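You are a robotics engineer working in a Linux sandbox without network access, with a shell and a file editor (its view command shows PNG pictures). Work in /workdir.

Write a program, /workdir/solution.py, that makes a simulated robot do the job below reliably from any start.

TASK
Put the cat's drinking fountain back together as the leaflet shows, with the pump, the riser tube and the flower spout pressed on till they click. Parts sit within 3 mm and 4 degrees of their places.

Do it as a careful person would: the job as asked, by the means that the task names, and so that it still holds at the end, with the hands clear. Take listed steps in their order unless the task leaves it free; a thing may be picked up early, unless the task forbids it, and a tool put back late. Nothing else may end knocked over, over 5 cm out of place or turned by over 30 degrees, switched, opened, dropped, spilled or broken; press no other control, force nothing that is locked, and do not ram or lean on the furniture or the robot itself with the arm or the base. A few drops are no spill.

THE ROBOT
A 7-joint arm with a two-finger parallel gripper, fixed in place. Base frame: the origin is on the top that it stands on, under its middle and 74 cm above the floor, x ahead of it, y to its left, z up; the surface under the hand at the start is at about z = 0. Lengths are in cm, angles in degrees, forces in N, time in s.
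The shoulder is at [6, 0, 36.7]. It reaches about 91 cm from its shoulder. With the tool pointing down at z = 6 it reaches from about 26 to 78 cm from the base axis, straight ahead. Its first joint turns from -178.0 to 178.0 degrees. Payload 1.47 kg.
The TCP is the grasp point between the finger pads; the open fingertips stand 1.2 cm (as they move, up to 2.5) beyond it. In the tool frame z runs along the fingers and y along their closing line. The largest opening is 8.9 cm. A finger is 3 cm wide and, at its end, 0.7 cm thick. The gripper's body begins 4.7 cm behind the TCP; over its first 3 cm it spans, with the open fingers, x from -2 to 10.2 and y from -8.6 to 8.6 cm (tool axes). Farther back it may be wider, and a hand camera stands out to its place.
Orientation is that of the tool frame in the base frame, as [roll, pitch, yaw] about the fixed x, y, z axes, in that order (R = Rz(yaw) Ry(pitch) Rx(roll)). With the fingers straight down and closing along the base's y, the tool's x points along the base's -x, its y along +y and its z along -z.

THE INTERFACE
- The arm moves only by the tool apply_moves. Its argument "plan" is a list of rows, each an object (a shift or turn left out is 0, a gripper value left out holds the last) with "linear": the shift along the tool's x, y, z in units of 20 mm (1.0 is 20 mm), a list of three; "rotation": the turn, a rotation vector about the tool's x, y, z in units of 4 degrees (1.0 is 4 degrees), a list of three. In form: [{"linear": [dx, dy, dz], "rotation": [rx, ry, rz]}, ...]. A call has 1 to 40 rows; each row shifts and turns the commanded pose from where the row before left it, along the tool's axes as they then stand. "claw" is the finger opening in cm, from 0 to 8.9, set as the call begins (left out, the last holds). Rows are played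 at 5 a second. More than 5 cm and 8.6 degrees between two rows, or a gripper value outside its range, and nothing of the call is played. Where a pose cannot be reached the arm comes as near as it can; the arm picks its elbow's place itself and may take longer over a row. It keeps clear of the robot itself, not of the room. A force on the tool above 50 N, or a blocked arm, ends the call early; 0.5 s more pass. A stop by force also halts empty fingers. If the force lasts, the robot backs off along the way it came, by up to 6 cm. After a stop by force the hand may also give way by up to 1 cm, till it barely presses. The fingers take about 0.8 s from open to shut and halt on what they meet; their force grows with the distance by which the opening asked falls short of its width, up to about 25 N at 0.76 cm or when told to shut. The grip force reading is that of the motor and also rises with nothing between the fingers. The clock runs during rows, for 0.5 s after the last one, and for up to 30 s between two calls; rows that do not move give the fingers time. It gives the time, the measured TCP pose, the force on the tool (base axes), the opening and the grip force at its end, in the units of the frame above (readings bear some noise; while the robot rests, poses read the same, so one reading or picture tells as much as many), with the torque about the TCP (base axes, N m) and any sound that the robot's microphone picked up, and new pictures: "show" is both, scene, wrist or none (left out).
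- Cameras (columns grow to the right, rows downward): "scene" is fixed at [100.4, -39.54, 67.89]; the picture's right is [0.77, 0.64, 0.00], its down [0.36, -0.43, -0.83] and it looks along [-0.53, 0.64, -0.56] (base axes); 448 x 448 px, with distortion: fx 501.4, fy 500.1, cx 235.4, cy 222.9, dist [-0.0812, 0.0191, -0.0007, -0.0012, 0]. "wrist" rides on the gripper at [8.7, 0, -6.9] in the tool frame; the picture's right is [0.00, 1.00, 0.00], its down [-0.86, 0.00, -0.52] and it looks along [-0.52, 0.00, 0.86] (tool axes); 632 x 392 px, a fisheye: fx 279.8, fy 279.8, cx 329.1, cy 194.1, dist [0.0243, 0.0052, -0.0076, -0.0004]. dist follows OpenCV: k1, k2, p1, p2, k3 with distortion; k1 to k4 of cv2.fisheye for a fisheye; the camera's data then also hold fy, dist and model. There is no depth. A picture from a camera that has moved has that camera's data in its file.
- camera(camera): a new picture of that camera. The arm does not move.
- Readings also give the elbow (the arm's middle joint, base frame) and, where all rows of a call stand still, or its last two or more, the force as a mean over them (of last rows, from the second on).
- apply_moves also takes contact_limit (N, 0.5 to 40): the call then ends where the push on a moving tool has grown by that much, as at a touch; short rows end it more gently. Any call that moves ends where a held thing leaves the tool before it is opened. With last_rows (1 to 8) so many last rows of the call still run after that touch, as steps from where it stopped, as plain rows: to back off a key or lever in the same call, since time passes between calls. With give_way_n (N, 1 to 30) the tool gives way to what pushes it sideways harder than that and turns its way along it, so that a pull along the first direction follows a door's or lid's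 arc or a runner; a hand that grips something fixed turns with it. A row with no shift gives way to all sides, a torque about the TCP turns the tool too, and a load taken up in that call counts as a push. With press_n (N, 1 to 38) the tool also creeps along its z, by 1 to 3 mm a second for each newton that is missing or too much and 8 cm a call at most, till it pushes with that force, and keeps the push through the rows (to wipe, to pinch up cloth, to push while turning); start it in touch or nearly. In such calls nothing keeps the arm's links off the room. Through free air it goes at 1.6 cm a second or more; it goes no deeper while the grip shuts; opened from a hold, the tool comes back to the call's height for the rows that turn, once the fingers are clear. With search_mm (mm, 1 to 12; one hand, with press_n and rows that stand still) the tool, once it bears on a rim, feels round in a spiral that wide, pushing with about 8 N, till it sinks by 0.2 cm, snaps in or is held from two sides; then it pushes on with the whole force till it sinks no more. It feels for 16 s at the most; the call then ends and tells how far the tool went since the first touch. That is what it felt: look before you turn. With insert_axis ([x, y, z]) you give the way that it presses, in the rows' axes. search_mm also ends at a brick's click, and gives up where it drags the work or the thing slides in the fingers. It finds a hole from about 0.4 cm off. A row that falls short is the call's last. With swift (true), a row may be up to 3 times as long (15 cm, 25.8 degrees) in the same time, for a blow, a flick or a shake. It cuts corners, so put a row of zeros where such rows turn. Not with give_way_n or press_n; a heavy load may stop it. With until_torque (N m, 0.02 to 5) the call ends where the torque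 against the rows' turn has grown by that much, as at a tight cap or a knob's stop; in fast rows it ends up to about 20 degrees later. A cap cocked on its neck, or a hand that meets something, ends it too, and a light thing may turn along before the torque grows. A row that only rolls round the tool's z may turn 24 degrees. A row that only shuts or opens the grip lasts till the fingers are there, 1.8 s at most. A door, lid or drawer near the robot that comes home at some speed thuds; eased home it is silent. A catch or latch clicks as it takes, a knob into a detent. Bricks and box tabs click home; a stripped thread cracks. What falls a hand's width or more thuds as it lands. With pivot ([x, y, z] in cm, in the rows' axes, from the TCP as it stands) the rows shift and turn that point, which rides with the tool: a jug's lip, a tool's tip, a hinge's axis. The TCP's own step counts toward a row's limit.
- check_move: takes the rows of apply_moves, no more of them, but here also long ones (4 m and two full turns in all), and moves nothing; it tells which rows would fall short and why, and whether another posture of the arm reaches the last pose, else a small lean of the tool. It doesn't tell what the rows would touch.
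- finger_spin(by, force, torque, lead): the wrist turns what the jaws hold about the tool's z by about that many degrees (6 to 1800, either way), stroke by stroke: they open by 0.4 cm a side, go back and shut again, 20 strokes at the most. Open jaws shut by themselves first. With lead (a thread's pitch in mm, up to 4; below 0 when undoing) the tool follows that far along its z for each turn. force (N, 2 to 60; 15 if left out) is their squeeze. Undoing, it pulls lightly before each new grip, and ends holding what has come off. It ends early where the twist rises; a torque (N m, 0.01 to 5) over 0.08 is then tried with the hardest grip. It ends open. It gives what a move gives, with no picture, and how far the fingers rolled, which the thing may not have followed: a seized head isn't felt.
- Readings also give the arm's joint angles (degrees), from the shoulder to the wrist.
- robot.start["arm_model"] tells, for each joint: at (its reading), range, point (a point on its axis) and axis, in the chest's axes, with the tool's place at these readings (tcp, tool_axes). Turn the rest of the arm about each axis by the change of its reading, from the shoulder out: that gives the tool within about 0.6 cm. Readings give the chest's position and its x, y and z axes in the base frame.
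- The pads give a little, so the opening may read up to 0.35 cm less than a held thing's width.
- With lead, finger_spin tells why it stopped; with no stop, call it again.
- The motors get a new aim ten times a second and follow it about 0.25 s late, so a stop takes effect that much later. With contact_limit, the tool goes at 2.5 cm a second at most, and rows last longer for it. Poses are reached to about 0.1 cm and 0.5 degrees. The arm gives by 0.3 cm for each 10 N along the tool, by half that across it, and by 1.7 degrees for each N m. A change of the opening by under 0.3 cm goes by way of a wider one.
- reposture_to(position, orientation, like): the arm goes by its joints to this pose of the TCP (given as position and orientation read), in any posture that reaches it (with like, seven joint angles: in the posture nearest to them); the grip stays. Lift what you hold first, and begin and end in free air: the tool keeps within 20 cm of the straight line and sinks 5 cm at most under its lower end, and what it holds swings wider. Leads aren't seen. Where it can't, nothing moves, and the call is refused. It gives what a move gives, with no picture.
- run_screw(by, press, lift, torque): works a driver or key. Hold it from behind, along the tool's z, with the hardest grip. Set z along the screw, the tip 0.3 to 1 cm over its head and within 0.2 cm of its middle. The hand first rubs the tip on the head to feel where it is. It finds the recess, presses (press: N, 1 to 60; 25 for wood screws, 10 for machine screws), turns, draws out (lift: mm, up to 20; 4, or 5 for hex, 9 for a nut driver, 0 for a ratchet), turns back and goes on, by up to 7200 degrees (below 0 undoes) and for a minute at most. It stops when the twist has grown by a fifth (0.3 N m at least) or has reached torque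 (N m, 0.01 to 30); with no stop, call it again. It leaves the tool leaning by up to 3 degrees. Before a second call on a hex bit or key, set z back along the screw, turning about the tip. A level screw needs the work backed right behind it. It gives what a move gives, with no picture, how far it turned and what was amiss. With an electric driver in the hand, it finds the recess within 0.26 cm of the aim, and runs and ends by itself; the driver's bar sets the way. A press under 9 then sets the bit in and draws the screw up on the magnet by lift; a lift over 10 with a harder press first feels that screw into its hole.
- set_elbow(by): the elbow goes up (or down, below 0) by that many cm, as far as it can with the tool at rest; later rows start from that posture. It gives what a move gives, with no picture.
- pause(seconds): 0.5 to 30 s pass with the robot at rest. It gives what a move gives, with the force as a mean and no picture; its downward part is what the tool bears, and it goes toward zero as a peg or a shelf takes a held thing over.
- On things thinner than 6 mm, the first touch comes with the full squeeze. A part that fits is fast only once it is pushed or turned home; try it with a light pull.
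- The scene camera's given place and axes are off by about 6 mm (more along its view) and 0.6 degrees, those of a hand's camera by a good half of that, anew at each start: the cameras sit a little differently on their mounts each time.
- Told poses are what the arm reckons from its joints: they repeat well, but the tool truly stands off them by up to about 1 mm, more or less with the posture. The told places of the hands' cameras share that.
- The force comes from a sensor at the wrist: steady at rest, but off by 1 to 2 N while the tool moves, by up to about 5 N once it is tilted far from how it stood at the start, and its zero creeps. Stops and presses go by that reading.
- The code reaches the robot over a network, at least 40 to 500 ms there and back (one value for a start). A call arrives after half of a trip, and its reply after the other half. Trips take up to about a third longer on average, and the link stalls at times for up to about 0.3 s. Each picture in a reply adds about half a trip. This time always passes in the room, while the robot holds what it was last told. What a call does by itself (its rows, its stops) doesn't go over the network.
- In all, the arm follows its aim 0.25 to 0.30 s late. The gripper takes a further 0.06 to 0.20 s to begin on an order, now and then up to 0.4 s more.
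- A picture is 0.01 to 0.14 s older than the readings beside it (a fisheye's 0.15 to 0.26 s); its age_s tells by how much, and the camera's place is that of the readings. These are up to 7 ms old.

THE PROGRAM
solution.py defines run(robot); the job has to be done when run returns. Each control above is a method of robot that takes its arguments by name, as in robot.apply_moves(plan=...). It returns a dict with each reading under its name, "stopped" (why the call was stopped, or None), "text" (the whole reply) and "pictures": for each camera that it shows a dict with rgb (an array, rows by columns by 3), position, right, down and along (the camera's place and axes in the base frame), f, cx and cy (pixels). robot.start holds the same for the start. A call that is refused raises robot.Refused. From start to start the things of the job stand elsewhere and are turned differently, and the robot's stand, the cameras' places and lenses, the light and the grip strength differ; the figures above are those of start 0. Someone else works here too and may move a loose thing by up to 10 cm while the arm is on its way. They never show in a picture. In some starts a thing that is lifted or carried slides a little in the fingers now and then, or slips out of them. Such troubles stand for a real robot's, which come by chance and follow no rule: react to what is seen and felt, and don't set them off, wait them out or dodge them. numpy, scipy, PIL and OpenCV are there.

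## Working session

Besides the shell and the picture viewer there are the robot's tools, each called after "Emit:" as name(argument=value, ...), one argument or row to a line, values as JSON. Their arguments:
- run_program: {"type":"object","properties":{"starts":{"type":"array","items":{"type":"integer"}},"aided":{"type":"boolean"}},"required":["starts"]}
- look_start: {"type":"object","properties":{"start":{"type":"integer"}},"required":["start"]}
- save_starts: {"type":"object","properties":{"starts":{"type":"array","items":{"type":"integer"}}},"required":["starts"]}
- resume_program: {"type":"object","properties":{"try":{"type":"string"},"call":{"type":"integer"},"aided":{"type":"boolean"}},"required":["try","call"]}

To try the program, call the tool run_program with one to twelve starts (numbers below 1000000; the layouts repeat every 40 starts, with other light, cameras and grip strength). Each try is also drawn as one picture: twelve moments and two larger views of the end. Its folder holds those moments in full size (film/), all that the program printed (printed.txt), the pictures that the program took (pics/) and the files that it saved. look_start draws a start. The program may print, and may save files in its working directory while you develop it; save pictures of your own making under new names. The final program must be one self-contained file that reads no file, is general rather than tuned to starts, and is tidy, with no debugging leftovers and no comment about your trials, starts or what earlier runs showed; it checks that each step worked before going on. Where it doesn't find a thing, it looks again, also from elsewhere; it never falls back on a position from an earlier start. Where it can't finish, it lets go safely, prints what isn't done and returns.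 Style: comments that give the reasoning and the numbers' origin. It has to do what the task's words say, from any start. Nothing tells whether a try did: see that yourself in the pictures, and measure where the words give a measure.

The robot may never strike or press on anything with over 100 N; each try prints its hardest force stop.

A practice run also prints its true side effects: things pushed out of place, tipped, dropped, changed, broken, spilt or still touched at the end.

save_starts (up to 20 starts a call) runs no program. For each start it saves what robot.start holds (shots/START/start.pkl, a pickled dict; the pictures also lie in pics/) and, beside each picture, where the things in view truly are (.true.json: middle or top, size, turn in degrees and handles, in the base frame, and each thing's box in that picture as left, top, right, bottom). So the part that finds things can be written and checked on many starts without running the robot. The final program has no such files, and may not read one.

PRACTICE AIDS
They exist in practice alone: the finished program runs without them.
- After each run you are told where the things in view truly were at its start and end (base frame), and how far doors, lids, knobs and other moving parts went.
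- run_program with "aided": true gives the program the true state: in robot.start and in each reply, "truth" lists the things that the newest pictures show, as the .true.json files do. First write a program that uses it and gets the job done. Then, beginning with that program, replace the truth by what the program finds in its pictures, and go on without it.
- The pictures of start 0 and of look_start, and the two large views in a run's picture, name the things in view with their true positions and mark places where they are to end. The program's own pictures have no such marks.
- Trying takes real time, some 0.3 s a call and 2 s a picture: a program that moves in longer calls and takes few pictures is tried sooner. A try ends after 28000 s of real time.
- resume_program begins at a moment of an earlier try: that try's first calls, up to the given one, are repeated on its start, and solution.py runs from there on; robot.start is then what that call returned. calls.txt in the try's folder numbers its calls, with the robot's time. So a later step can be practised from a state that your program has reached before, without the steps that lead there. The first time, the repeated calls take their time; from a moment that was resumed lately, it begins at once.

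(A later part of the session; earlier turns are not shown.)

```bash
cd /workdir && cat build.sh && wc -l src/*.py dev/*.py && cat src/1_head.py src/2_view.py
```

```text
#!/bin/sh
cd /workdir; cat src/*.py > solution.py; [ "$1" = final ] || cat dev/tail.py >> solution.py; python3 -m py_compile solution.py && wc -l solution.py; rm -rf __pycache__
   88 src/1_head.py
  207 src/2_view.py
  216 src/3_edges.py
  170 src/4_arm.py
  171 src/5_table.py
  343 src/6_job.py
   97 dev/base.py
   34 dev/col.py
   12 dev/d1.py
   14 dev/d2.py
   23 dev/d3.py
   16 dev/d4.py
   16 dev/drops.py
   13 dev/ins.py
   25 dev/lib.py
    5 dev/m1.py
   45 dev/meas.py
   13 dev/mont.py
   21 dev/t1.py
   11 dev/t2.py
   25 dev/t3.py
   11 dev/t4.py
   23 dev/t5.py
   14 dev/t6.py
   14 dev/t7.py
   73 dev/tail.py
   60 dev/vis0.py
 1760 total
"""Puts the cat's drinking fountain together in the leaflet's order.

The leaflet shows: the pump into the large cell on the basin's floor, the foam into the small
cell beside it, the riser tube onto the pump's outlet, then carrier, carbon filter and lid over
the tube, and last the flower onto the tube's top.

Things are found by their colours and then placed exactly by fitting their edges in the hand
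camera's pictures. Lengths are in cm, angles in degrees, forces in N, all in the base frame.
Sizes of the parts and of the hand were measured in close pictures and by touch.
"""
from copy import copy
from dataclasses import dataclass, field
from itertools import product
from typing import NamedTuple

import cv2
import numpy as np
from scipy.ndimage import binary_opening, distance_transform_edt, gaussian_filter1d
from scipy.spatial.transform import Rotation

UP = np.array([0.0, 0.0, 1.0])


# ---------------------------------------------------------------- geometry

def turn(rotvec):
    return Rotation.from_rotvec(rotvec, degrees=True).as_matrix()


def turn_of(matrix):
    return Rotation.from_matrix(matrix).as_rotvec(degrees=True)


def wrap(angle, period=360.0):
    return (angle + period / 2) % period - period / 2


def heading(angle):
    return np.array([np.cos(np.radians(angle)), np.sin(np.radians(angle)), 0.0])


def bearing(vector):
    return np.degrees(np.arctan2(vector[1], vector[0]))


def at_height(point, z):
    return np.array([point[0], point[1], z], float)


def apart(a, b):
    """Distance on the table's plane."""
    return float(np.hypot(a[0] - b[0], a[1] - b[1]))


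def ramp(x, zero, one):
    return np.clip((x - zero) / (one - zero), 0, 1)


@dataclass
class Pose:
    """A frame. A part's frame lies in the middle of its underside, with z up."""
    p: np.ndarray
    R: np.ndarray = field(default_factory=lambda: np.eye(3))

    def __matmul__(self, other):
        return Pose(self.p + self.R @ other.p, self.R @ other.R)

    def inverse(self):
        return Pose(-self.R.T @ self.p, self.R.T)

    def of(self, points):
        return self.p + np.asarray(points, float) @ self.R.T

    def shifted(self, by):
        return Pose(self.p + by, self.R)

    @property
    def yaw(self):
        return bearing(self.R[:, 0])

    @property
    def tilt(self):
        return np.degrees(np.arccos(np.clip(self.R[2, 2], -1, 1)))


def upright(point, yaw=0.0, z=0.0):
    return Pose(at_height(point, z), turn(yaw * UP))


# ---------------------------------------------------------------- pictures

CAMERA_MOUNT = Pose(np.array([8.7, 0.0, -6.9]),
                    np.array([[0, -0.8551, -0.5184], [1, 0, 0], [0, -0.5184, 0.8551]]))
# Against the table's wood, neutral grey has these log(red/green) and log(blue/green).
GREY = np.array([-0.24, 0.39])


def fingertip(gap):
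    """How far the fingertips stand beyond the TCP; they swing forward as they shut."""
    return float(np.interp(gap, [0, 1.5, 2.6, 3.4, 4.5, 5.5, 7, 8.9],
                           [2.45, 2.54, 2.53, 2.47, 2.36, 2.2, 1.88, 1.24]))


def finger_blocks(gap):
    """Corners of the convex pieces of both fingers, in the tool's axes."""
    # Each section: distance behind the tip, half width, inner and outer side from the pad.
    pieces = (((0, 1.5, 0, 0.7), (1.8, 1.5, 0, 0.8)),
              ((1.8, 1.5, 0, 1.3), (3.8, 1.5, 0, 1.4)),
              ((3.8, 1.6, 0, 1.9), (5.3, 1.6, 0.2, 3.3), (7.0, 1.8, 0.2, 4.1)))
    return [np.array([[sx * half, side * (gap / 2 + y), fingertip(gap) - back]
                      for back, half, *sides in piece for y in sides for sx in (-1, 1)])
            for piece in pieces for side in (-1, 1)]


class View:
    """A picture with its camera. Colours are taken relative to the table's wood, which makes
    them independent of the light and the camera's colour cast."""

    def __init__(self, picture, gap=None, mount=np.zeros(6), wood=None):
        self.rgb = picture["rgb"]
        axes = np.column_stack([picture["right"], picture["down"], picture["along"]])
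        self.told = Pose(np.array(picture["position"], float), Rotation.from_matrix(axes).as_matrix())
        self.focal = np.array([picture["f"], picture.get("fy", picture["f"])])
        self.centre = np.array([picture["cx"], picture["cy"]])
        self.dist = np.array(picture.get("dist", np.zeros(5)), float)
        self.fisheye = picture.get("model") == "fisheye"
        self.set_mount(mount)
        self.valid = np.ones(self.rgb.shape[:2], np.uint8)
        if gap is not None:
            self._mask_hand(gap)
        hsv = cv2.cvtColor(self.rgb, cv2.COLOR_RGB2HSV)
        orange = (hsv[..., 0] >= 7) & (hsv[..., 0] <= 25) & (hsv[..., 1] > 75) & (hsv[..., 2] > 60)
        enough = orange.mean() > 0.05 or wood is None
        self.wood = np.median(self.rgb[orange], 0) if enough else wood
        # Balanced so that grey has three equal values and the wood's green is 128.
        balance = 128 / self.wood / np.exp([GREY[0], 0, GREY[1]])
        red, green, blue = cv2.split((self.rgb * balance).astype(np.float32))
        self.channels = {"light": (red + green + blue) / 3, "cool": blue - red,
                         "green": green - (red + blue) / 2, "yellow": (red + green) / 2 - blue}
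        self._classes = None

    def set_mount(self, mount):
        """Corrects the told camera pose by a shift and a turn in the camera's own axes."""
        self.mount = mount
        self.camera = self.told @ Pose(mount[:3], turn(mount[3:]))

    def _mask(self, points):
        cv2.fillConvexPoly(self.valid, cv2.convexHull(np.round(self.project(points)).astype(np.int32)), 0)

    def without(self, points):
        """The view less what a convex thing with these corners hides."""
        view = copy(self)
        view.valid = self.valid.copy()
        view._mask(points)
        return view

    def _mask_hand(self, gap):
        tool = self.told @ CAMERA_MOUNT.inverse()
        for block in finger_blocks(gap):
            self._mask(tool.of(block))
        rows, columns = np.indices(self.valid.shape)
        # The hand's body fills the last rows, and the lens's circle ends at 1.1 rad.
        self.valid[-30:] = 0
        self.valid[np.hypot(columns - self.centre[0], rows - self.centre[1]) > 1.1 * self.focal[0]] = 0
        self.valid = cv2.erode(self.valid, np.ones((7, 7), np.uint8))

    def project(self, points):
        q = (points - self.camera.p) @ self.camera.R
        k = self.dist
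        if self.fisheye:
            side = np.hypot(q[..., 0], q[..., 1]) + 1e-9
            a = np.minimum(np.arctan2(side, q[..., 2]), 1.5)
            a2 = a * a
            m = q[..., :2] * (a * (1 + a2 * (k[0] + a2 * (k[1] + a2 * (k[2] + a2 * k[3])))) / side)[..., None]
        else:
            m = q[..., :2] / np.maximum(q[..., 2:], 1e-3)
            r2 = np.minimum((m * m).sum(-1, keepdims=True), 1.5)
            m = m * (1 + r2 * (k[0] + r2 * k[1]))
        return m * self.focal + self.centre

    @staticmethod
    def sample(image, pixels):
        pixels = np.clip(pixels, -9, 9999).astype(np.float32)
        return cv2.remap(image, pixels[..., 0], pixels[..., 1], cv2.INTER_LINEAR)

    def sees(self, pixels):
        return self.sample(self.valid, pixels) > 0

    @property
    def classes(self):
        """For each colour class, how well each pixel fits it, from 0 to 1."""
        if self._classes is None:
            smooth = cv2.GaussianBlur(self.rgb.astype(np.float32), (0, 0), 0.6)
            logs = np.log((smooth + 4) / (self.wood + 4)).astype(np.float32)
            level = logs[..., 1]
            u, v = logs[..., 0] - level, logs[..., 2] - level
            cool = (u * GREY[0] + v * GREY[1]) / (GREY @ GREY)      # wood 0, grey 1, foam 2.5
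            green = -(u * GREY[1] - v * GREY[0]) / np.hypot(*GREY)  # 0 from wood to grey
            plain = ramp(np.abs(green), 0.2, 0.1)
            grey = plain * ramp(cool, 0.3, 0.6) * ramp(cool, 1.7, 1.35)
            found = {"wood": plain * ramp(cool, 0.55, 0.3) * ramp(level, -1.6, -1.2),
                     "pale": grey * ramp(level, -0.75, -0.35),
                     "dark": grey * ramp(level, -0.05, -0.35),
                     "teal": ramp(cool, 1.0, 1.3) * ramp(green, 0.04, 0.1) * ramp(cool, 2.3, 2.0),
                     "blue": ramp(cool, 1.4, 1.9),
                     "green": ramp(green, 0.15, 0.35) * ramp(cool, -0.2, 0.2) * ramp(cool, 1.7, 1.3),
                     "yellow": ramp(cool, -0.1, -0.4) * ramp(green, 0.1, 0.2)}
            # In the basin all is grey, and a part only stands out against what lies round it.
            above = level - (cv2.medianBlur(np.uint8(np.clip(60 * level + 150, 0, 255)), 51) - 150.0) / 60
            found["darker"] = grey * ramp(above, -0.1, -0.3)
            found["paler"] = grey * np.maximum(ramp(above, 0.04, 0.15), cv2.blur(found["wood"], (41, 41)) > 0.5)
            self._classes = {name: image.astype(np.float32) for name, image in found.items()}
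        return self._classes


# ---------------------------------------------------------------- finding things by colour

# What each thing shows when seen from above: rings of (class, height, inner and outer radius,
# share of the ring that must be of that class). The wood around a thing tells it from its
# picture on the leaflet.
LOOKS = {
    "basin": (("teal", 7.2, 7.9, 8.6, 0.5), ("pale", 7.2, 0, 7.2, 0.6), ("wood", 0, 9.5, 12, 0.5)),
    "basin with tube": (("teal", 7.2, 7.9, 8.6, 0.5), ("pale", 9, 0, 0.6, 0.7), ("wood", 0, 9.5, 12, 0.5)),
    "basin with lid": (("pale", 7.5, 2, 8.3, 0.9), ("wood", 7.5, 9, 10, 0.7)),
    "plant": (("pale", 0, 0, 5, 1), ("pale", 5, 0, 6, 1), ("green", 18, 0, 12, 0.8), ("green", 26, 0, 8, 0.8),
              ("wood", 0, 6.5, 9, 0.6)),
    "pump": (("dark", 1.2, 0, 1.4, 1), ("dark", 2.4, 0, 1.5, 1), ("wood", 0, 3, 4, 0.7)),
    "foam": (("blue", 1.2, 0, 0.9, 1), ("blue", 2.4, 0, 0.8, 1), ("wood", 0, 2.4, 3.4, 0.6)),
    "tube": (("pale", 1.2, 0, 0.6, 1), ("pale", 4, 0, 0.6, 1), ("pale", 5.5, 0, 0.6, 1),
             ("wood", 0, 1.5, 2.5, 0.7), ("wood", 5.5, 1.2, 2, 0.5)),
    "carrier": (("pale", 1.2, 2, 6, 0.95), ("pale", 1.2, 6.8, 7.6, 1), ("wood", 0, 8, 8.8, 0.9)),
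    "filter": (("dark", 1.2, 2.5, 6.6, 0.85), ("green", 2.4, 1.2, 2.1, 0.6), ("wood", 0, 7.4, 8.6, 0.6)),
    "lid": (("pale", 1.2, 2, 6, 0.9), ("pale", 1.2, 7.7, 8.4, 1), ("wood", 0, 8.9, 9.7, 0.8)),
    "flower": (("yellow", 2.4, 0, 0.7, 1), ("pale", 2, 1.3, 1.9, 0.9), ("wood", 0, 2.7, 3.7, 0.6)),
}
# What a part that has fallen shows round its middle, however it lies: (class, radius, share).
FALLEN_LOOKS = {"pump": (("darker", 1.4, 1),), "foam": (("blue", 0.9, 1),),
                "tube": (("paler", 0.6, 1), ("paler", 3.4, 0.3)), "carrier": (("pale", 7, 0.9),),
                "filter": (("dark", 6.3, 0.8), ("green", 2, 0.4)), "lid": (("pale", 7.5, 0.9),),
                "flower": (("yellow", 0.7, 0.8), ("pale", 2.2, 0.5))}


class Chart:
    """A square of the table on which the colours of several views are brought together."""

    def __init__(self, views, middle, reach, cell):
        self.views, self.cell = views, cell
        steps = np.arange(-reach, reach + cell / 2, cell)
        self.xy = np.stack(np.meshgrid(middle[0] + steps, middle[1] + steps, indexing="ij"), -1)
        self._pixels, self._layers = {}, {}

    def layer(self, name, z):
        """How far the views agree on a class at this height. Wood counts if any view sees it,
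        as the others may have had something in their way."""
        if z not in self._pixels:
            points = np.dstack([self.xy, np.full(self.xy.shape[:2], z)])
            self._pixels[z] = []
            for view in self.views:
                pixels = view.project(points)
                sharpness = (view.focal[0] / np.linalg.norm(points - view.camera.p, axis=-1)) ** 2
                self._pixels[z].append((pixels, view.sees(pixels) * sharpness))
        if (name, z) not in self._layers:
            weights = np.array([weight for _, weight in self._pixels[z]])
            values = np.array([view.sample(view.classes[name], pixels)
                               for view, (pixels, _) in zip(self.views, self._pixels[z])])
            seen = weights.sum(0)
            merged = (values * (weights > 0)).max(0) if name == "wood" else (values * weights).sum(0) / (seen + 1e-9)
            self._layers[name, z] = merged.astype(np.float32), (seen > 0).astype(np.float32)
        return self._layers[name, z]

    def score(self, look):
        total = 1.0
        for name, z, inner, outer, share in look:
            steps = np.arange(-int(outer / self.cell), int(outer / self.cell) + 1) * self.cell
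            radius = np.hypot(*np.meshgrid(steps, steps))
            ring = ((radius >= inner) & (radius <= outer)).astype(np.float32)
            value, seen = (cv2.filter2D(a, -1, ring / ring.sum(), borderType=cv2.BORDER_CONSTANT)
                           for a in self.layer(name, z))
            # A ring may be half out of view; a small slope above the share keeps the peak sharp.
            mean = np.maximum(value, 0) / np.maximum(seen, 0.5)
            total = total * (0.85 * np.minimum(mean / share, 1) + 0.15 * mean)
        return total

    def candidates(self, look, allowed=True, count=1, least=0.12, lifts=(0,)):
        """The best of the allowed places, each with the lift by which the look fits best."""
        scores = np.array([self.score([(name, z + lift, *ring) for name, z, *ring in look]) for lift in lifts])
        score, found = scores.max(0) * allowed, []
        while len(found) < count and score.max() > least:
            best = np.unravel_index(score.argmax(), score.shape)
            away = np.linalg.norm(self.xy - self.xy[best], axis=-1)
            layer = scores[(slice(None), *best)].argmax()
            top = (away < 1.5) & (scores[layer] > 0.93 * score[best])
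            found.append(at_height(self.xy[top].mean(0), lifts[layer]))
            score[away < 4] = 0
        return found
```

```bash
cd /workdir && cat src/3_edges.py
```

```text
# ---------------------------------------------------------------- placing things by their edges
# A curve is an array of three layers: points, directions along it and outward directions.

def ring(radius, z, facing=0.0, span=360.0, count=40, x=0.0):
    angles = np.radians(facing + span * ((np.arange(count) + 0.5) / count - 0.5))
    out = np.column_stack([np.cos(angles), np.sin(angles), np.zeros(count)])
    return np.array([radius * out + [x, 0, z], np.cross(UP, out), out])


def line(a, b, out, count=8):
    a, b = np.array(a, float), np.array(b, float)
    points = a + np.linspace(0.12, 0.88, count)[:, None] * (b - a)
    return np.array([points, np.tile((b - a) / np.linalg.norm(b - a), (count, 1)), np.tile(out, (count, 1))])


def repeated(curve, times):
    return np.hstack([curve @ turn(360 * k / times * UP).T for k in range(times)])


def flanks(eye, radius, low, high):
    """The two sides of an upright cylinder as the eye sees them."""
    spread = np.degrees(np.arccos(min(radius / max(np.hypot(*eye[:2]), 1e-6), 1)))
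    outs = [heading(bearing(eye) + side * spread) for side in (-1, 1)]
    return np.hstack([line(radius * out + low * UP, radius * out + high * UP, out) for out in outs])


def box_outline(eye, half_x, half_y, low, high):
    """The edges of a box that part a face which the eye sees from one which it does not."""
    half, middle = np.array([half_x, half_y, (high - low) / 2]), (high + low) / 2 * UP
    axes, curves = np.eye(3), []
    for i, a, b in product(range(3), (-1, 1), (-1, 1)):
        first, second = a * axes[(i + 1) % 3], b * axes[(i + 2) % 3]
        if ((eye - middle - half * first) @ first > 0.6) != ((eye - middle - half * second) @ second > 0.6):
            centre = middle + half * (first + second)
            curves.append(line(centre - half * axes[i], centre + half * axes[i], first + second))
    return np.hstack(curves)


class Edge(NamedTuple):
    curve: np.ndarray
    channel: str
    sign: int            # 1 if the channel rises outward, or is highest on a stripe
    stripe: bool = False
    fine: bool = False   # easily confused, so only used once the fit is near
    behind: str = ""     # "wood" or "basin", if it only shows against that


def edges_of(name, eye):
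    """What a thing shows to an eye at this place in its frame."""
    near, far = bearing(eye), bearing(eye) + 180
    elevation = np.degrees(np.arctan2(eye[2] - 2, np.hypot(*eye[:2])))
    if name.startswith("basin"):
        bore = Edge(ring(0.35, 10.6, count=14), "light", 1, fine=True)
        if name == "basin with lid":
            return [Edge(ring(8.57, 7.46, count=60), "cool", -1), bore]
        rim = [Edge(ring(8.0, 7.22, far, 330, 66), "cool", 1), Edge(ring(8.45, 7.2, far, 200), "cool", -1)]
        if name == "basin with tube":
            return rim + [bore]
        bars = [line([x, -1.9, 1.37], [x, 1.9, 1.37], [1, 0, 0]) for x in (-2.2, 2.2, 4.38)]
        bars += [line([-2.2, y, 1.37], [4.38, y, 1.37], [0, 1, 0], 14) for y in (-1.9, 1.9)]
        return rim + [Edge(np.hstack(bars), "cool", 1, stripe=True, fine=True)]
    if name == "pump":
        outlet = [Edge(ring(0.26, 3.93, count=10), "light", 1, fine=True)] * (elevation > 25)
        outlet += [Edge(np.hstack([flanks(eye, 0.45, 3.3, 3.9), ring(0.45, 3.9, far, 120, 4)]), "light", 1,
                        fine=True)] * (abs(elevation) < 20)
        return [Edge(box_outline(eye, 1.922, 1.631, 0.138, 2.935), "light", 1)] + outlet
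    if name == "foam":
        return [Edge(box_outline(eye, 0.85, 1.646, 0.0, 2.762), "cool", -1)]
    if name == "tube":
        foot = ring(1.05, 0.02, near if eye[2] > 0 else far, 150, 12)
        outline = np.hstack([flanks(eye, 0.8, 1.2, 6.0), foot])
        if elevation < 35:
            outline = np.hstack([outline, flanks(eye, 0.57, 6.3, 7.0), ring(0.5, 7.0, far if eye[2] > 7 else near, 150, 6)])
            return [Edge(outline, "cool", -1, behind="wood"), Edge(outline, "light", -1, behind="basin")]
        return [Edge(outline, "cool", -1, behind="wood"), Edge(foot, "light", -1, behind="basin"),
                Edge(ring(0.35, 7.0, count=14), "light", 1, fine=True)]
    if name == "carrier":
        slots = repeated(line([2.6, 0, 0.34], [6.4, 0, 0.34], [0, 1, 0], 3), 24)
        return [Edge(ring(7.70, 1.47, count=60), "cool", -1, behind="wood"),
                Edge(ring(0.865, 2.02, count=16), "light", 1, fine=True),
                Edge(slots, "light", -1, stripe=True, fine=True)]
    if name == "filter":
        spokes = repeated(line([2.4, 0, 1.02], [6.6, 0, 1.02], [0, 1, 0], 5), 6)
        return [Edge(ring(6.96, 0.84, far, 240), "cool", -1, behind="wood"),
                Edge(ring(6.98, 0.42, near, 100, 20), "cool", -1, behind="wood"),
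                Edge(ring(6.96, 0.84, far, 240), "light", 1, behind="basin"),
                Edge(ring(1.957, 2.32, far, 160, 14), "green", -1, fine=True),
                Edge(ring(1.544, 2.32, count=20), "light", 1, fine=True),
                Edge(spokes, "green", 1, stripe=True, fine=True)]
    if name == "lid":
        dots = repeated(ring(0.18, 0.83, count=3, x=6.79), 24)
        return [Edge(ring(8.57, 0.76, count=60), "cool", -1),
                Edge(ring(0.862, 2.72, count=16), "light", 1, fine=True), Edge(dots, "light", 1, fine=True)]
    petals = repeated(ring(0.75, 1.75, span=90, count=5, x=1.59), 8)
    petals[0, petals[2] @ (eye - 1.6 * UP) * np.sign(elevation) > 2, 2] = 1.45   # where their lower edge is the outline
    if elevation > 0:
        middle = np.hstack([ring(0.95, 2.03, near, 200, 14), ring(0.77, 2.55, far, 100, 8)])
    else:
        middle = np.hstack([ring(0.95, 1.45, near, 200, 14), ring(0.95, 0, far, 100, 8)])
    return [Edge(middle, "yellow", -1), Edge(petals, "cool", -1, fine=True, behind="wood")]


def measure(view, pose, edge, window):
    """Looks across a curve for its edge, within a window of pixels. Gives the points in view,
    how each moves in the picture when it moves in space, the edge's offset, and its strength."""
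    points, along, out = pose.of(edge.curve[0]), edge.curve[1] @ pose.R.T, edge.curve[2] @ pose.R.T
    pixels = view.project(points)
    slopes = np.stack([view.project(points + 0.01 * axis) - pixels for axis in np.eye(3)], -1) / 0.01
    tangent = np.einsum("nij,nj->ni", slopes, along)
    tangent /= np.linalg.norm(tangent, axis=1, keepdims=True) + 1e-9
    normal = tangent[:, ::-1] * [-1, 1]
    normal *= np.sign(np.einsum("ni,nij,nj->n", normal, slopes, out))[:, None]
    steps = np.arange(-window - 3, window + 3.1, 0.5)
    path = pixels[:, None] + steps[:, None] * normal[:, None]
    profile = sum(view.sample(view.channels[edge.channel], path + k * tangent[:, None]) for k in (-1, 0, 1)) / 3
    if edge.stripe:
        response = -6 * gaussian_filter1d(profile, 2.4, order=2)
    else:
        response = 2 * gaussian_filter1d(profile, 1.3, order=1)
    clear = view.sees(path)
    response = (edge.sign * response * clear)[:, 5:-5]
    best = response[:, 1:-1].argmax(1) + 1
    before, peak, after = (response[np.arange(len(best)), best + k] for k in (-1, 0, 1))
    offset = steps[best + 5] + 0.25 * np.clip((before - after) / (before - 2 * peak + after - 1e-9), -1, 1)
    strength = peak * (peak >= before) * (peak >= after)
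    seen = clear[:, len(steps) // 2]
    return points[seen], np.einsum("ni,nij->nj", normal, slopes)[seen], offset[seen], strength[seen]


class Fit(NamedTuple):
    pose: Pose
    support: float       # the share of the edges in view that lie within a pixel or 0.07 cm of their place
    mount: np.ndarray


# How far a fit may go from its guess: shifts along and turns about three axes.
ON_LEVEL = (3, 3, 0, 0, 0, 30)
GOOD_FIT, SURE_FIT = 0.6, 0.8
WIDE, NARROW = (14, 10, 7, 4, 3, 2), (4, 3, 2)


def fit(views, name, guess, freedom=ON_LEVEL, windows=NARROW, about=None, behind="wood", mount_freedom=0.0):
    """Moves a thing, and if asked the camera's mount, till its edges lie on those in the views.
    The freedom is meant in the frame 'about', by default a level one at the thing."""
    about = about or Pose(guess.p)
    scale = np.r_[freedom, np.full(6, mount_freedom)]
    state, pose, support = np.zeros(12), guess, 0.0
    mount = views[0].mount
    for window in windows:
        rows, offsets, strengths = [], [], []
        for view in views:
            for edge in edges_of(name, pose.inverse().of(view.camera.p)):
                if (edge.fine and window > 4) or edge.behind not in ("", behind):
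                    continue
                points, slope, offset, strength = measure(view, pose, edge, window)
                rows.append(np.hstack([slope @ about.R, np.radians(np.cross(points - about.of(state[:3]), slope)) @ about.R,
                                       -slope @ view.camera.R,
                                       -np.radians(np.cross(points - view.camera.p, slope)) @ view.camera.R]))
                offsets.append(offset)
                strengths.append(strength)
        if sum(map(len, offsets)) < 10:
            return Fit(guess, 0.0, mount)
        rows, offsets = np.vstack(rows), np.concatenate(offsets)
        tolerance = np.maximum(0.07 * np.linalg.norm(rows[:, :3], axis=1), 1)
        rows = rows * scale
        trust = ramp(np.concatenate(strengths), 1, 3)   # the pictures' grain gives about 1
        # Weighted least squares; the weights shut out stray edges more and more.
        step, so_far = np.zeros(12), state / np.maximum(scale, 1e-9)
        for spread in np.geomspace(window / 2, max(window / 8, 0.35), 5):
            weight = trust / (1 + ((offsets - rows @ step) / spread) ** 2) ** 2 / (2 * spread) ** 2
            step = np.linalg.solve(rows.T * weight @ rows + np.eye(12), rows.T * weight @ offsets - so_far)
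        state += step * scale
        pose = about @ Pose(state[:3], turn(state[3:6])) @ about.inverse() @ guess
        support = float(np.mean(trust * (np.abs(offsets - rows @ step) < tolerance)))
        if mount_freedom:
            for view in views:
                view.set_mount(mount + state[6:])
    return Fit(pose, support, mount + state[6:])


# The turn after which a thing looks the same again, and the step in which its turn is sought.
PERIODS = {"basin": (360, 8), "basin with tube": (1, 1), "basin with lid": (1, 1),
           "pump": (180, 20), "foam": (180, 20), "tube": (1, 1),
           "carrier": (15, 3), "filter": (60, 5), "lid": (15, 2.5), "flower": (45, 15)}


def locate(views, name, point, z=0.0):
    """The fit of an upright thing that stands within about a centimetre of the point."""
    period, step = PERIODS[name]
    windows = WIDE
    if name not in ("pump", "foam"):   # round things can be centred before their turn is known
        point, windows = fit(views, name, upright(point, 0, z), (3, 3, 0, 0, 0, 0), WIDE[:3]).pose.p, NARROW
    fits = [fit(views, name, upright(point, yaw, z), windows=windows) for yaw in np.arange(0, period, step)]
    return fit(views, name, max(fits, key=lambda found: found.support).pose)


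def locate_fallen(views, name, middle, height, behind):
    """The fit of a part of that height whose middle is near a point, however it is turned."""
    def settle(pose, windows):
        about = Pose(pose.of(height / 2 * UP))
        return fit(views, name, pose, (1, 1, 1, 15, 15, 15), windows, about, behind)

    def best(fits, count):
        return sorted(fits, key=lambda found: -found.support)[:count]

    period, step = PERIODS[name]
    disc = name in ("carrier", "filter", "lid")
    tilts = product((20, 40) if disc else (30, 60, 90, 120, 150, 180), (0, 90) if period == 180 else (0,))
    turns = [turn(yaw * UP) @ turn(tilt * heading(side)) for tilt, side in [(0, 0), *tilts]
             for yaw in range(0, 360, 45 if disc else 24)]
    fits = [settle(Pose(middle - R @ (height / 2 * UP), R), (14, 10, 7, 5) if disc else (9, 6, 4, 3)) for R in turns]
    spins = [0] if period == 180 else np.arange(0, period, step)
    fits = [settle(found.pose @ upright((0, 0), spin), NARROW) for found in best(fits, 6) for spin in spins]
    return settle(best(fits, 1)[0].pose, NARROW)
```

```bash
cd /workdir && cat src/4_arm.py src/5_table.py
```

```text
# ---------------------------------------------------------------- the arm

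SHOULDER = np.array([6.0, 0.0, 36.7])
UPPER_ARM, FOREARM = 29.77, 35.12        # from the arm model
WRIST_BACK, WRIST_ASIDE = 24.68, 7.6     # the wrist's middle, from the TCP
MOST_SPIN = 140                          # the last joint ends at 175; the rest is left for the elbow's swing


def azimuth(point):
    return bearing(point - SHOULDER)


def tool_axes(yaw, pitch=0.0):
    """Fingers down with the camera toward the yaw, then swung toward it about the closing line."""
    return turn(yaw * UP) @ np.diag([1.0, -1.0, -1.0]) @ turn([0, pitch, 0])


def tool_yaw(tool):
    return bearing(tool.R[:, 1]) + 90


def spin_of(tool):
    """The tool's yaw against the arm's direction, which the last joint has to make."""
    return wrap(tool_yaw(tool) - azimuth(tool.p))


def backed(tool, distance):
    return tool.shifted(-distance * tool.R[:, 2])


def wrist_of(tool):
    """The wrist's middle as seen from the shoulder, with the elbow up."""
    along, out = tool.R[:, 2], heading(azimuth(tool.p))
    aside = out - along * (out @ along)
    return tool.p - WRIST_BACK * along - WRIST_ASIDE * aside / np.linalg.norm(aside) - SHOULDER


def in_reach(tool):
    return 14.5 < np.linalg.norm(wrist_of(tool)) < UPPER_ARM + FOREARM - 0.4 and abs(spin_of(tool)) <= MOST_SPIN


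def route(start, end, height, dip=0.0):
    """Poses up to a height, round the arm's base and down. A dip cuts the arc toward the base."""
    def polar(tool):
        return np.array([azimuth(tool.p), apart(tool.p, SHOULDER), spin_of(tool)])

    first, last = polar(start), polar(end)
    leans = [turn(-tool_yaw(tool) * UP) @ tool.R for tool in (start, end)]
    swing = turn_of(leans[0].T @ leans[1])
    size = max(apart(start.p, end.p) / 2.5, abs(last[0] + last[2] - first[0] - first[2]) / 7.5,
               np.linalg.norm(swing) / 5, 1)
    poses = []
    for t in np.linspace(0, 1, int(np.ceil(size)) + 1):
        angle, radius, spin = first + t * (last - first)
        radius = max(radius - dip * np.sin(np.pi * t), min(first[1], last[1], 28))
        poses.append(Pose(at_height(SHOULDER + radius * heading(angle), height),
                          turn((angle + spin) * UP) @ leans[0] @ turn(t * swing)))
    return poses + [end]


def between(start, poses, step, angle=8.0):
    """The poses with enough between them that no step is longer than asked."""
    filled = []
    for end in poses:
        shift, swing = end.p - start.p, turn_of(start.R.T @ end.R)
        count = int(np.ceil(max(np.linalg.norm(shift) / step, np.linalg.norm(swing) / angle) - 1e-6))
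        filled += [Pose(start.p + shift * k / count, start.R @ turn(swing * k / count)) for k in range(1, count + 1)]
        start = end
    return filled


def rows_of(start, poses):
    steps = [a.inverse() @ b for a, b in zip([start] + poses, poses)]
    return [{"linear": (step.p / 2).tolist(), "rotation": (turn_of(step.R) / 4).tolist()} for step in steps]


class Retry(Exception):
    """A step did not work out and has to be done anew."""


class Arm:
    """Rows add to the commanded pose, which the robot does not tell; 'aim' keeps track of it."""

    def __init__(self, robot):
        self.robot = robot
        self.clicks = 0    # clicks heard, less the pops of something coming loose again
        self.held_gap = 0  # the opening at which the fingers took hold of something
        self._read(robot.start)
        self.aim = self.pose

    def _listen(self, reply):
        heard = " ".join(row for row in reply["text"].split("\n") if row.startswith("heard"))
        self.clicks += heard.count("snap") - heard.count("pop")
        return reply

    def _read(self, reply):
        angles = Rotation.from_euler("xyz", reply["orientation"], degrees=True)
        self.pose = Pose(np.array(reply["position"], float), angles.as_matrix())
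        self.gap, self.joints = reply["finger_gap"], reply["joint angles"]
        self.force = np.array(reply["contact_force"], float)
        self.stopped = self._listen(reply)["stopped"]

    def _came_to(self, goal):
        """The tool stands off its command by chance, up to 0.1 cm, so the command most likely
        lies between the goal and the tool. A larger miss means that the command has changed."""
        shift, swing = goal.p - self.pose.p, turn_of(self.pose.R.T @ goal.R)
        miss = max(np.linalg.norm(shift), np.linalg.norm(swing) / 4)
        share = 0.5 if miss < 0.25 and not self.stopped else 0.0
        self.aim = Pose(self.pose.p + share * shift, self.pose.R @ turn(share * swing))
        if self.gap < self.held_gap - 0.6:
            self.held_gap = 0
            raise Retry("the part slipped out of the fingers")
        return miss < 0.7 and not self.stopped

    def follow(self, poses, step=3.0, **options):
        """Goes through the poses; tells whether it came to the last one."""
        # The arm lags by 0.3 s and a picture by 0.25 s, so each move ends with two still rows.
        rows = rows_of(self.aim, between(self.aim, poses, step) + 2 * poses[-1:])
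        for first in range(0, len(rows), 40):
            self._read(self.robot.apply_moves(plan=rows[first:first + 40], **options))
            if self.stopped:
                break
        return self._came_to(poses[-1])

    def move(self, pose, step=3.0, **options):
        return self.follow([pose], step, **options)

    def creep(self, pose):
        """A slow move that ends at a touch; the force reads up to 2 N wrong in motion."""
        return self.move(pose, 0.5, contact_limit=4)

    def press(self, pose, force=4):
        """At 0.75 cm a second, the arm's lag adds only some 5 N to the force before it stops."""
        return self.move(pose, 0.15, contact_limit=force)

    def can(self, poses):
        poses = between(self.aim, poses[::-4][::-1], 12, 35)[:40]
        return "would fall short" not in self.robot.check_move(plan=rows_of(self.aim, poses))

    def grip(self, opening):
        self._read(self.robot.apply_moves(plan=[{}], claw=round(float(opening), 2)))
        self.held_gap = 0 if opening else self.gap

    def raise_elbow(self):
        """Turns let the elbow swing aside, which uses up the last joint's range."""
        if abs(self.joints[2]) > 40:
            self._read(self.robot.set_elbow(by=30))
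            self._came_to(self.aim)

    def reposture(self, tool):
        """Goes to a pose with the fingers down, in the posture that has the elbow straight up."""
        wrist = wrist_of(tool)
        span = np.linalg.norm(wrist)

        def angle(a, b, opposite):
            return np.degrees(np.arccos(np.clip((a * a + b * b - opposite ** 2) / (2 * a * b), -1, 1)))

        # At zero, the upper arm leans 10.2 degrees forward and the forearm 12.7 back.
        shoulder = np.degrees(np.arccos(wrist[2] / span)) - angle(UPPER_ARM, span, FOREARM) - 10.2
        elbow = 202.9 - angle(UPPER_ARM, FOREARM, span)
        like = [azimuth(tool.p), shoulder, 0, elbow, 0, 180 - shoulder - elbow, -spin_of(tool)]
        angles = Rotation.from_matrix(tool.R).as_euler("xyz", degrees=True)
        self._read(self.robot.reposture_to(position=tool.p.tolist(), orientation=angles.tolist(),
                                           like=[float(joint) for joint in like]))
        return self._came_to(tool)

    def picture(self, camera="wrist"):
        return self._listen(self.robot.camera(camera=camera))["pictures"][camera]


# ---------------------------------------------------------------- the parts, and room for the hand

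class Part(NamedTuple):
    radius: float
    height: float
    width: float = 0.0     # between the fingers
    tip: float = 0.0       # how high on it the fingertips stand, clear of any disc below
    seat: tuple = ()       # its place in the basin's frame
    entry: float = 0.0     # how far above its seat it first meets what guides it
    clicks: bool = False
    depth: float = 0.0     # for a box, its size along the fingers' width

    @property
    def disc(self):
        return self.radius > 5


class Grasp(NamedTuple):
    cost: float
    tool: Pose             # in the part's frame
    width: float
    direct: bool           # whether the part can go into the basin when held like this


# In the leaflet's order.
PARTS = {"pump": Part(2.7, 3.9, 3.4, 1.3, (0, 0, 0.6), 0.8, clicks=True, depth=4.0),
         "foam": Part(2.0, 2.8, 3.4, 1.4, (3.31, 0, 0.6), 3.0, depth=1.8),
         "tube": Part(1.1, 7.0, 1.56, 3.5, (0, 0, 3.6), 0.9, clicks=True),
         "carrier": Part(7.8, 2.0, 3.0, 0.65, (0, 0, 4.2), 6.4),
         "filter": Part(7.0, 2.3, 3.9, 1.25, (0, 0, 4.5), 6.1),
         "lid": Part(8.6, 2.7, 2.75, 1.75, (0, 0, 6.7), 3.9),
         "flower": Part(2.3, 2.7, 4.5, 0.5, (0, 0, 9.8), 0.8, clicks=True)}
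SHAPES = {"basin": Part(8.5, 7.2), **PARTS}
OPEN_BY = 2.0      # how much wider than a part the fingers come down
LOOK_FROM = 9.0    # from how far back the hand first looks at a part that it is to take
# The plate of the robot's own stand, which overhangs the table: its lowest and highest corner.
STAND = np.array([[-13.5, -12.3, 7.0], [14.2, 21.7, 10.2]])


def box_points(x, y, z, step=2.0):
    """Points on the faces of a box with these ranges."""
    ticks = [np.linspace(low, high, int(np.ceil((high - low) / step)) + 1) for low, high in (x, y, z)]
    points = np.array(list(product(*ticks)))
    return points[((points == points.min(0)) | (points == points.max(0))).any(1)]


# Behind the fingers: the palm, the camera on its bracket, a box on the other side, and the wrist.
HAND = np.vstack([box_points((-2.5, 2.5), (-5.5, 5.5), (-9, -4.7)), box_points((2.5, 11.2), (-4, 4), (-10, -4.7)),
                  box_points((-5.4, -2.5), (-4, 4), (-12, -7), 3)]
                 + [ring(4.8, z, count=12)[0] for z in range(-26, -9, 3)])


def hand_points(gap):
    fingers = [np.vstack([block, (block + np.roll(block, 4, 0)) / 2, (block + np.roll(block, 1, 0)) / 2])
               for block in finger_blocks(gap)]
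    return np.vstack([HAND] + fingers)


def part_points(name):
    part = SHAPES[name]
    return np.vstack([ring(radius, z, count=int(3 * radius) + 5)[0]
                      for radius in np.arange(part.radius, 0, -2) for z in (0, part.height)])


def distance_outside(beyond):
    """The signed distance to a shape, from how far a point lies beyond it along each axis."""
    return np.linalg.norm(np.maximum(beyond, 0), axis=-1) + np.minimum(beyond.max(-1), 0)


def off_cylinder(points, radius, low, high):
    return distance_outside(np.column_stack([np.hypot(points[:, 0], points[:, 1]) - radius,
                                             np.maximum(points[:, 2] - high, low - points[:, 2])]))


class Table:
    """Where the things stand and where bare wood was seen. Whatever is neither (the leaflet,
    a plant, the wall) is taken to be tall."""
    REACH = 110

    def __init__(self):
        self.things, self.plant = {}, None
        self.bare = np.zeros((2 * self.REACH + 1,) * 2, bool)
        self.xy = np.moveaxis(np.indices(self.bare.shape), 0, -1) - self.REACH
        self.bare |= ((self.xy >= STAND[0, :2]) & (self.xy <= STAND[1, :2])).all(-1)
        self.room = np.zeros(self.bare.shape)

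    def note(self, views):
        chart = Chart(views, (0, 0), self.REACH, 1.0)
        self.bare |= chart.layer("wood", 0)[0] > 0.5
        if self.plant is None:
            self.plant = next(iter(chart.candidates(LOOKS["plant"])), None)
        for name, pose in self.things.items():
            self.bare |= np.linalg.norm(self.xy - pose.p[:2], axis=-1) < SHAPES[name].radius + 1
        # Thin strips are shadows and ground hidden behind the parts.
        tall = binary_opening(~self.bare, np.ones((5, 5)), border_value=1)
        self.room = distance_transform_edt(~tall) - distance_transform_edt(tall)

    def block(self, point):
        """Something unseen stands here."""
        self.room = np.minimum(self.room, np.linalg.norm(self.xy - point[:2], axis=-1) - 3)

    def room_at(self, points):
        cells = np.clip(np.round(points[..., :2]).astype(int) + self.REACH, 0, 2 * self.REACH)
        return self.room[cells[..., 0], cells[..., 1]]

    def clearance(self, points, but=()):
        """The least distance from the points to anything but the table's top."""
        points = points.reshape(-1, 3)
        # The leaflet leans back by 0.5 cm for each cm of height, and the plant ends at 34 cm.
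        gaps = [np.maximum(self.room_at(points) + 0.35 * points[:, 2], points[:, 2] - 34),
                distance_outside(np.maximum(STAND[0] - points, points - STAND[1]))]
        if self.plant is not None:
            # Its crown overhangs the wood by far: 15 cm in radius, and its place is unsure by 1.5.
            gaps.append(off_cylinder(points - self.plant, 16.5, 19, 34))
        for name, pose in self.things.items():
            if name not in but:
                gaps.append(off_cylinder(pose.inverse().of(points), SHAPES[name].radius, 0, SHAPES[name].height))
        return float(np.min(gaps))

    def way(self, start, end, body, but=()):
        """The lowest route on which the body keeps 2 cm from everything, or as much as its ends do."""
        wanted = min(2.0, self.clearance(start.of(body), but), self.clearance(end.of(body), but)) - 0.2
        chord = (1 - np.cos(np.radians(azimuth(end.p) - azimuth(start.p)) / 2)) * apart(end.p, SHOULDER)
        tried = []
        for height, dip in product(max(start.p[2], end.p[2]) + np.array([0, 3, 6, 10, 15, 22]), (chord, 0, chord + 12)):
            poses = route(start, end, height, dip)
            tried.append((self.clearance(np.array([pose.of(body) for pose in [start] + between(start, poses, 3)]), but), poses))
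            if tried[-1][0] >= wanted:
                break
        return max(tried, key=lambda entry: round(entry[0], 1))[1]

    def grasps(self, name, pose):
        """Ways to grip a part across its axis, the best first. A leaning hand reaches farther out
        and in, and can stand up a part that lies, but cannot go into the basin."""
        part, found = PARTS[name], []
        for yaw, pitch in product(range(0, 360, 90 if part.depth else 15), (0, -10, 10, -20, 20, -30, 30, 40, 50, 60)):
            across = bool(part.depth and yaw % 180)
            width, direct = part.depth if across else part.width, not across and pitch == 0
            tip = 0.3 if part.depth and not direct else part.tip
            # The middle of the fingertips, or for a leaning hand nearly their lower corner, is on the axis.
            bite = np.array([-1.2 * np.clip(pitch / 35, -1, 1), 0, fingertip(width)])
            lowest = (1.5 - abs(bite[0])) * abs(np.sin(np.radians(pitch)))
            axes = tool_axes(yaw, pitch)
            tool = pose @ Pose((tip + lowest) * UP - axes @ bite, axes)
            if abs(tool.R[2, 1]) > 0.1 or tool.tilt < 115:
                continue
            tool = tool.shifted(max(0.25 - tool.of(np.vstack(finger_blocks(width)))[:, 2].min(), 0) * UP)
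            if not (in_reach(tool) and in_reach(backed(tool, LOOK_FROM))):
                continue
            body = hand_points(width + OPEN_BY)
            points = np.array([backed(tool, back).of(body) for back in (0, 2, 4, 6, LOOK_FROM)])
            gap = min(self.clearance(points, but=[name]), tool.of(HAND)[:, 2].min() - 0.5)
            if gap > 0.3:
                crowding = 3 * max(2.5 - gap, 0) + 0.5 * max(5 - self.room_at(points).min(), 0)
                cost = crowding + 8 * (not direct) + abs(pitch) / 10 + abs(spin_of(tool)) / 100
                found.append(Grasp(cost, pose.inverse() @ tool, width, direct))
        return sorted(found, key=lambda grasp: grasp.cost)

    def free_spots(self, name, near):
        """Places in easy reach with room all round for the part and the fingers, the nearest first."""
        spots = np.array([at_height(SHOULDER + radius * heading(angle), 0)
                          for radius in range(28, 66, 3) for angle in np.arange(-120, 120, 170 / radius)])
        room = self.room_at(spots) - 2
        for other, pose in self.things.items():
            if other != name:
                room = np.minimum(room, np.linalg.norm((spots - pose.p)[:, :2], axis=1) - SHAPES[other].radius)
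        cramped = np.maximum(max(PARTS[name].radius + 2, 7) - room, 0)
        order = np.argsort(np.linalg.norm((spots - near)[:, :2], axis=1) + 12 * cramped)
        return [spots[k] for k in order if room[k] > PARTS[name].radius + 0.7]
```

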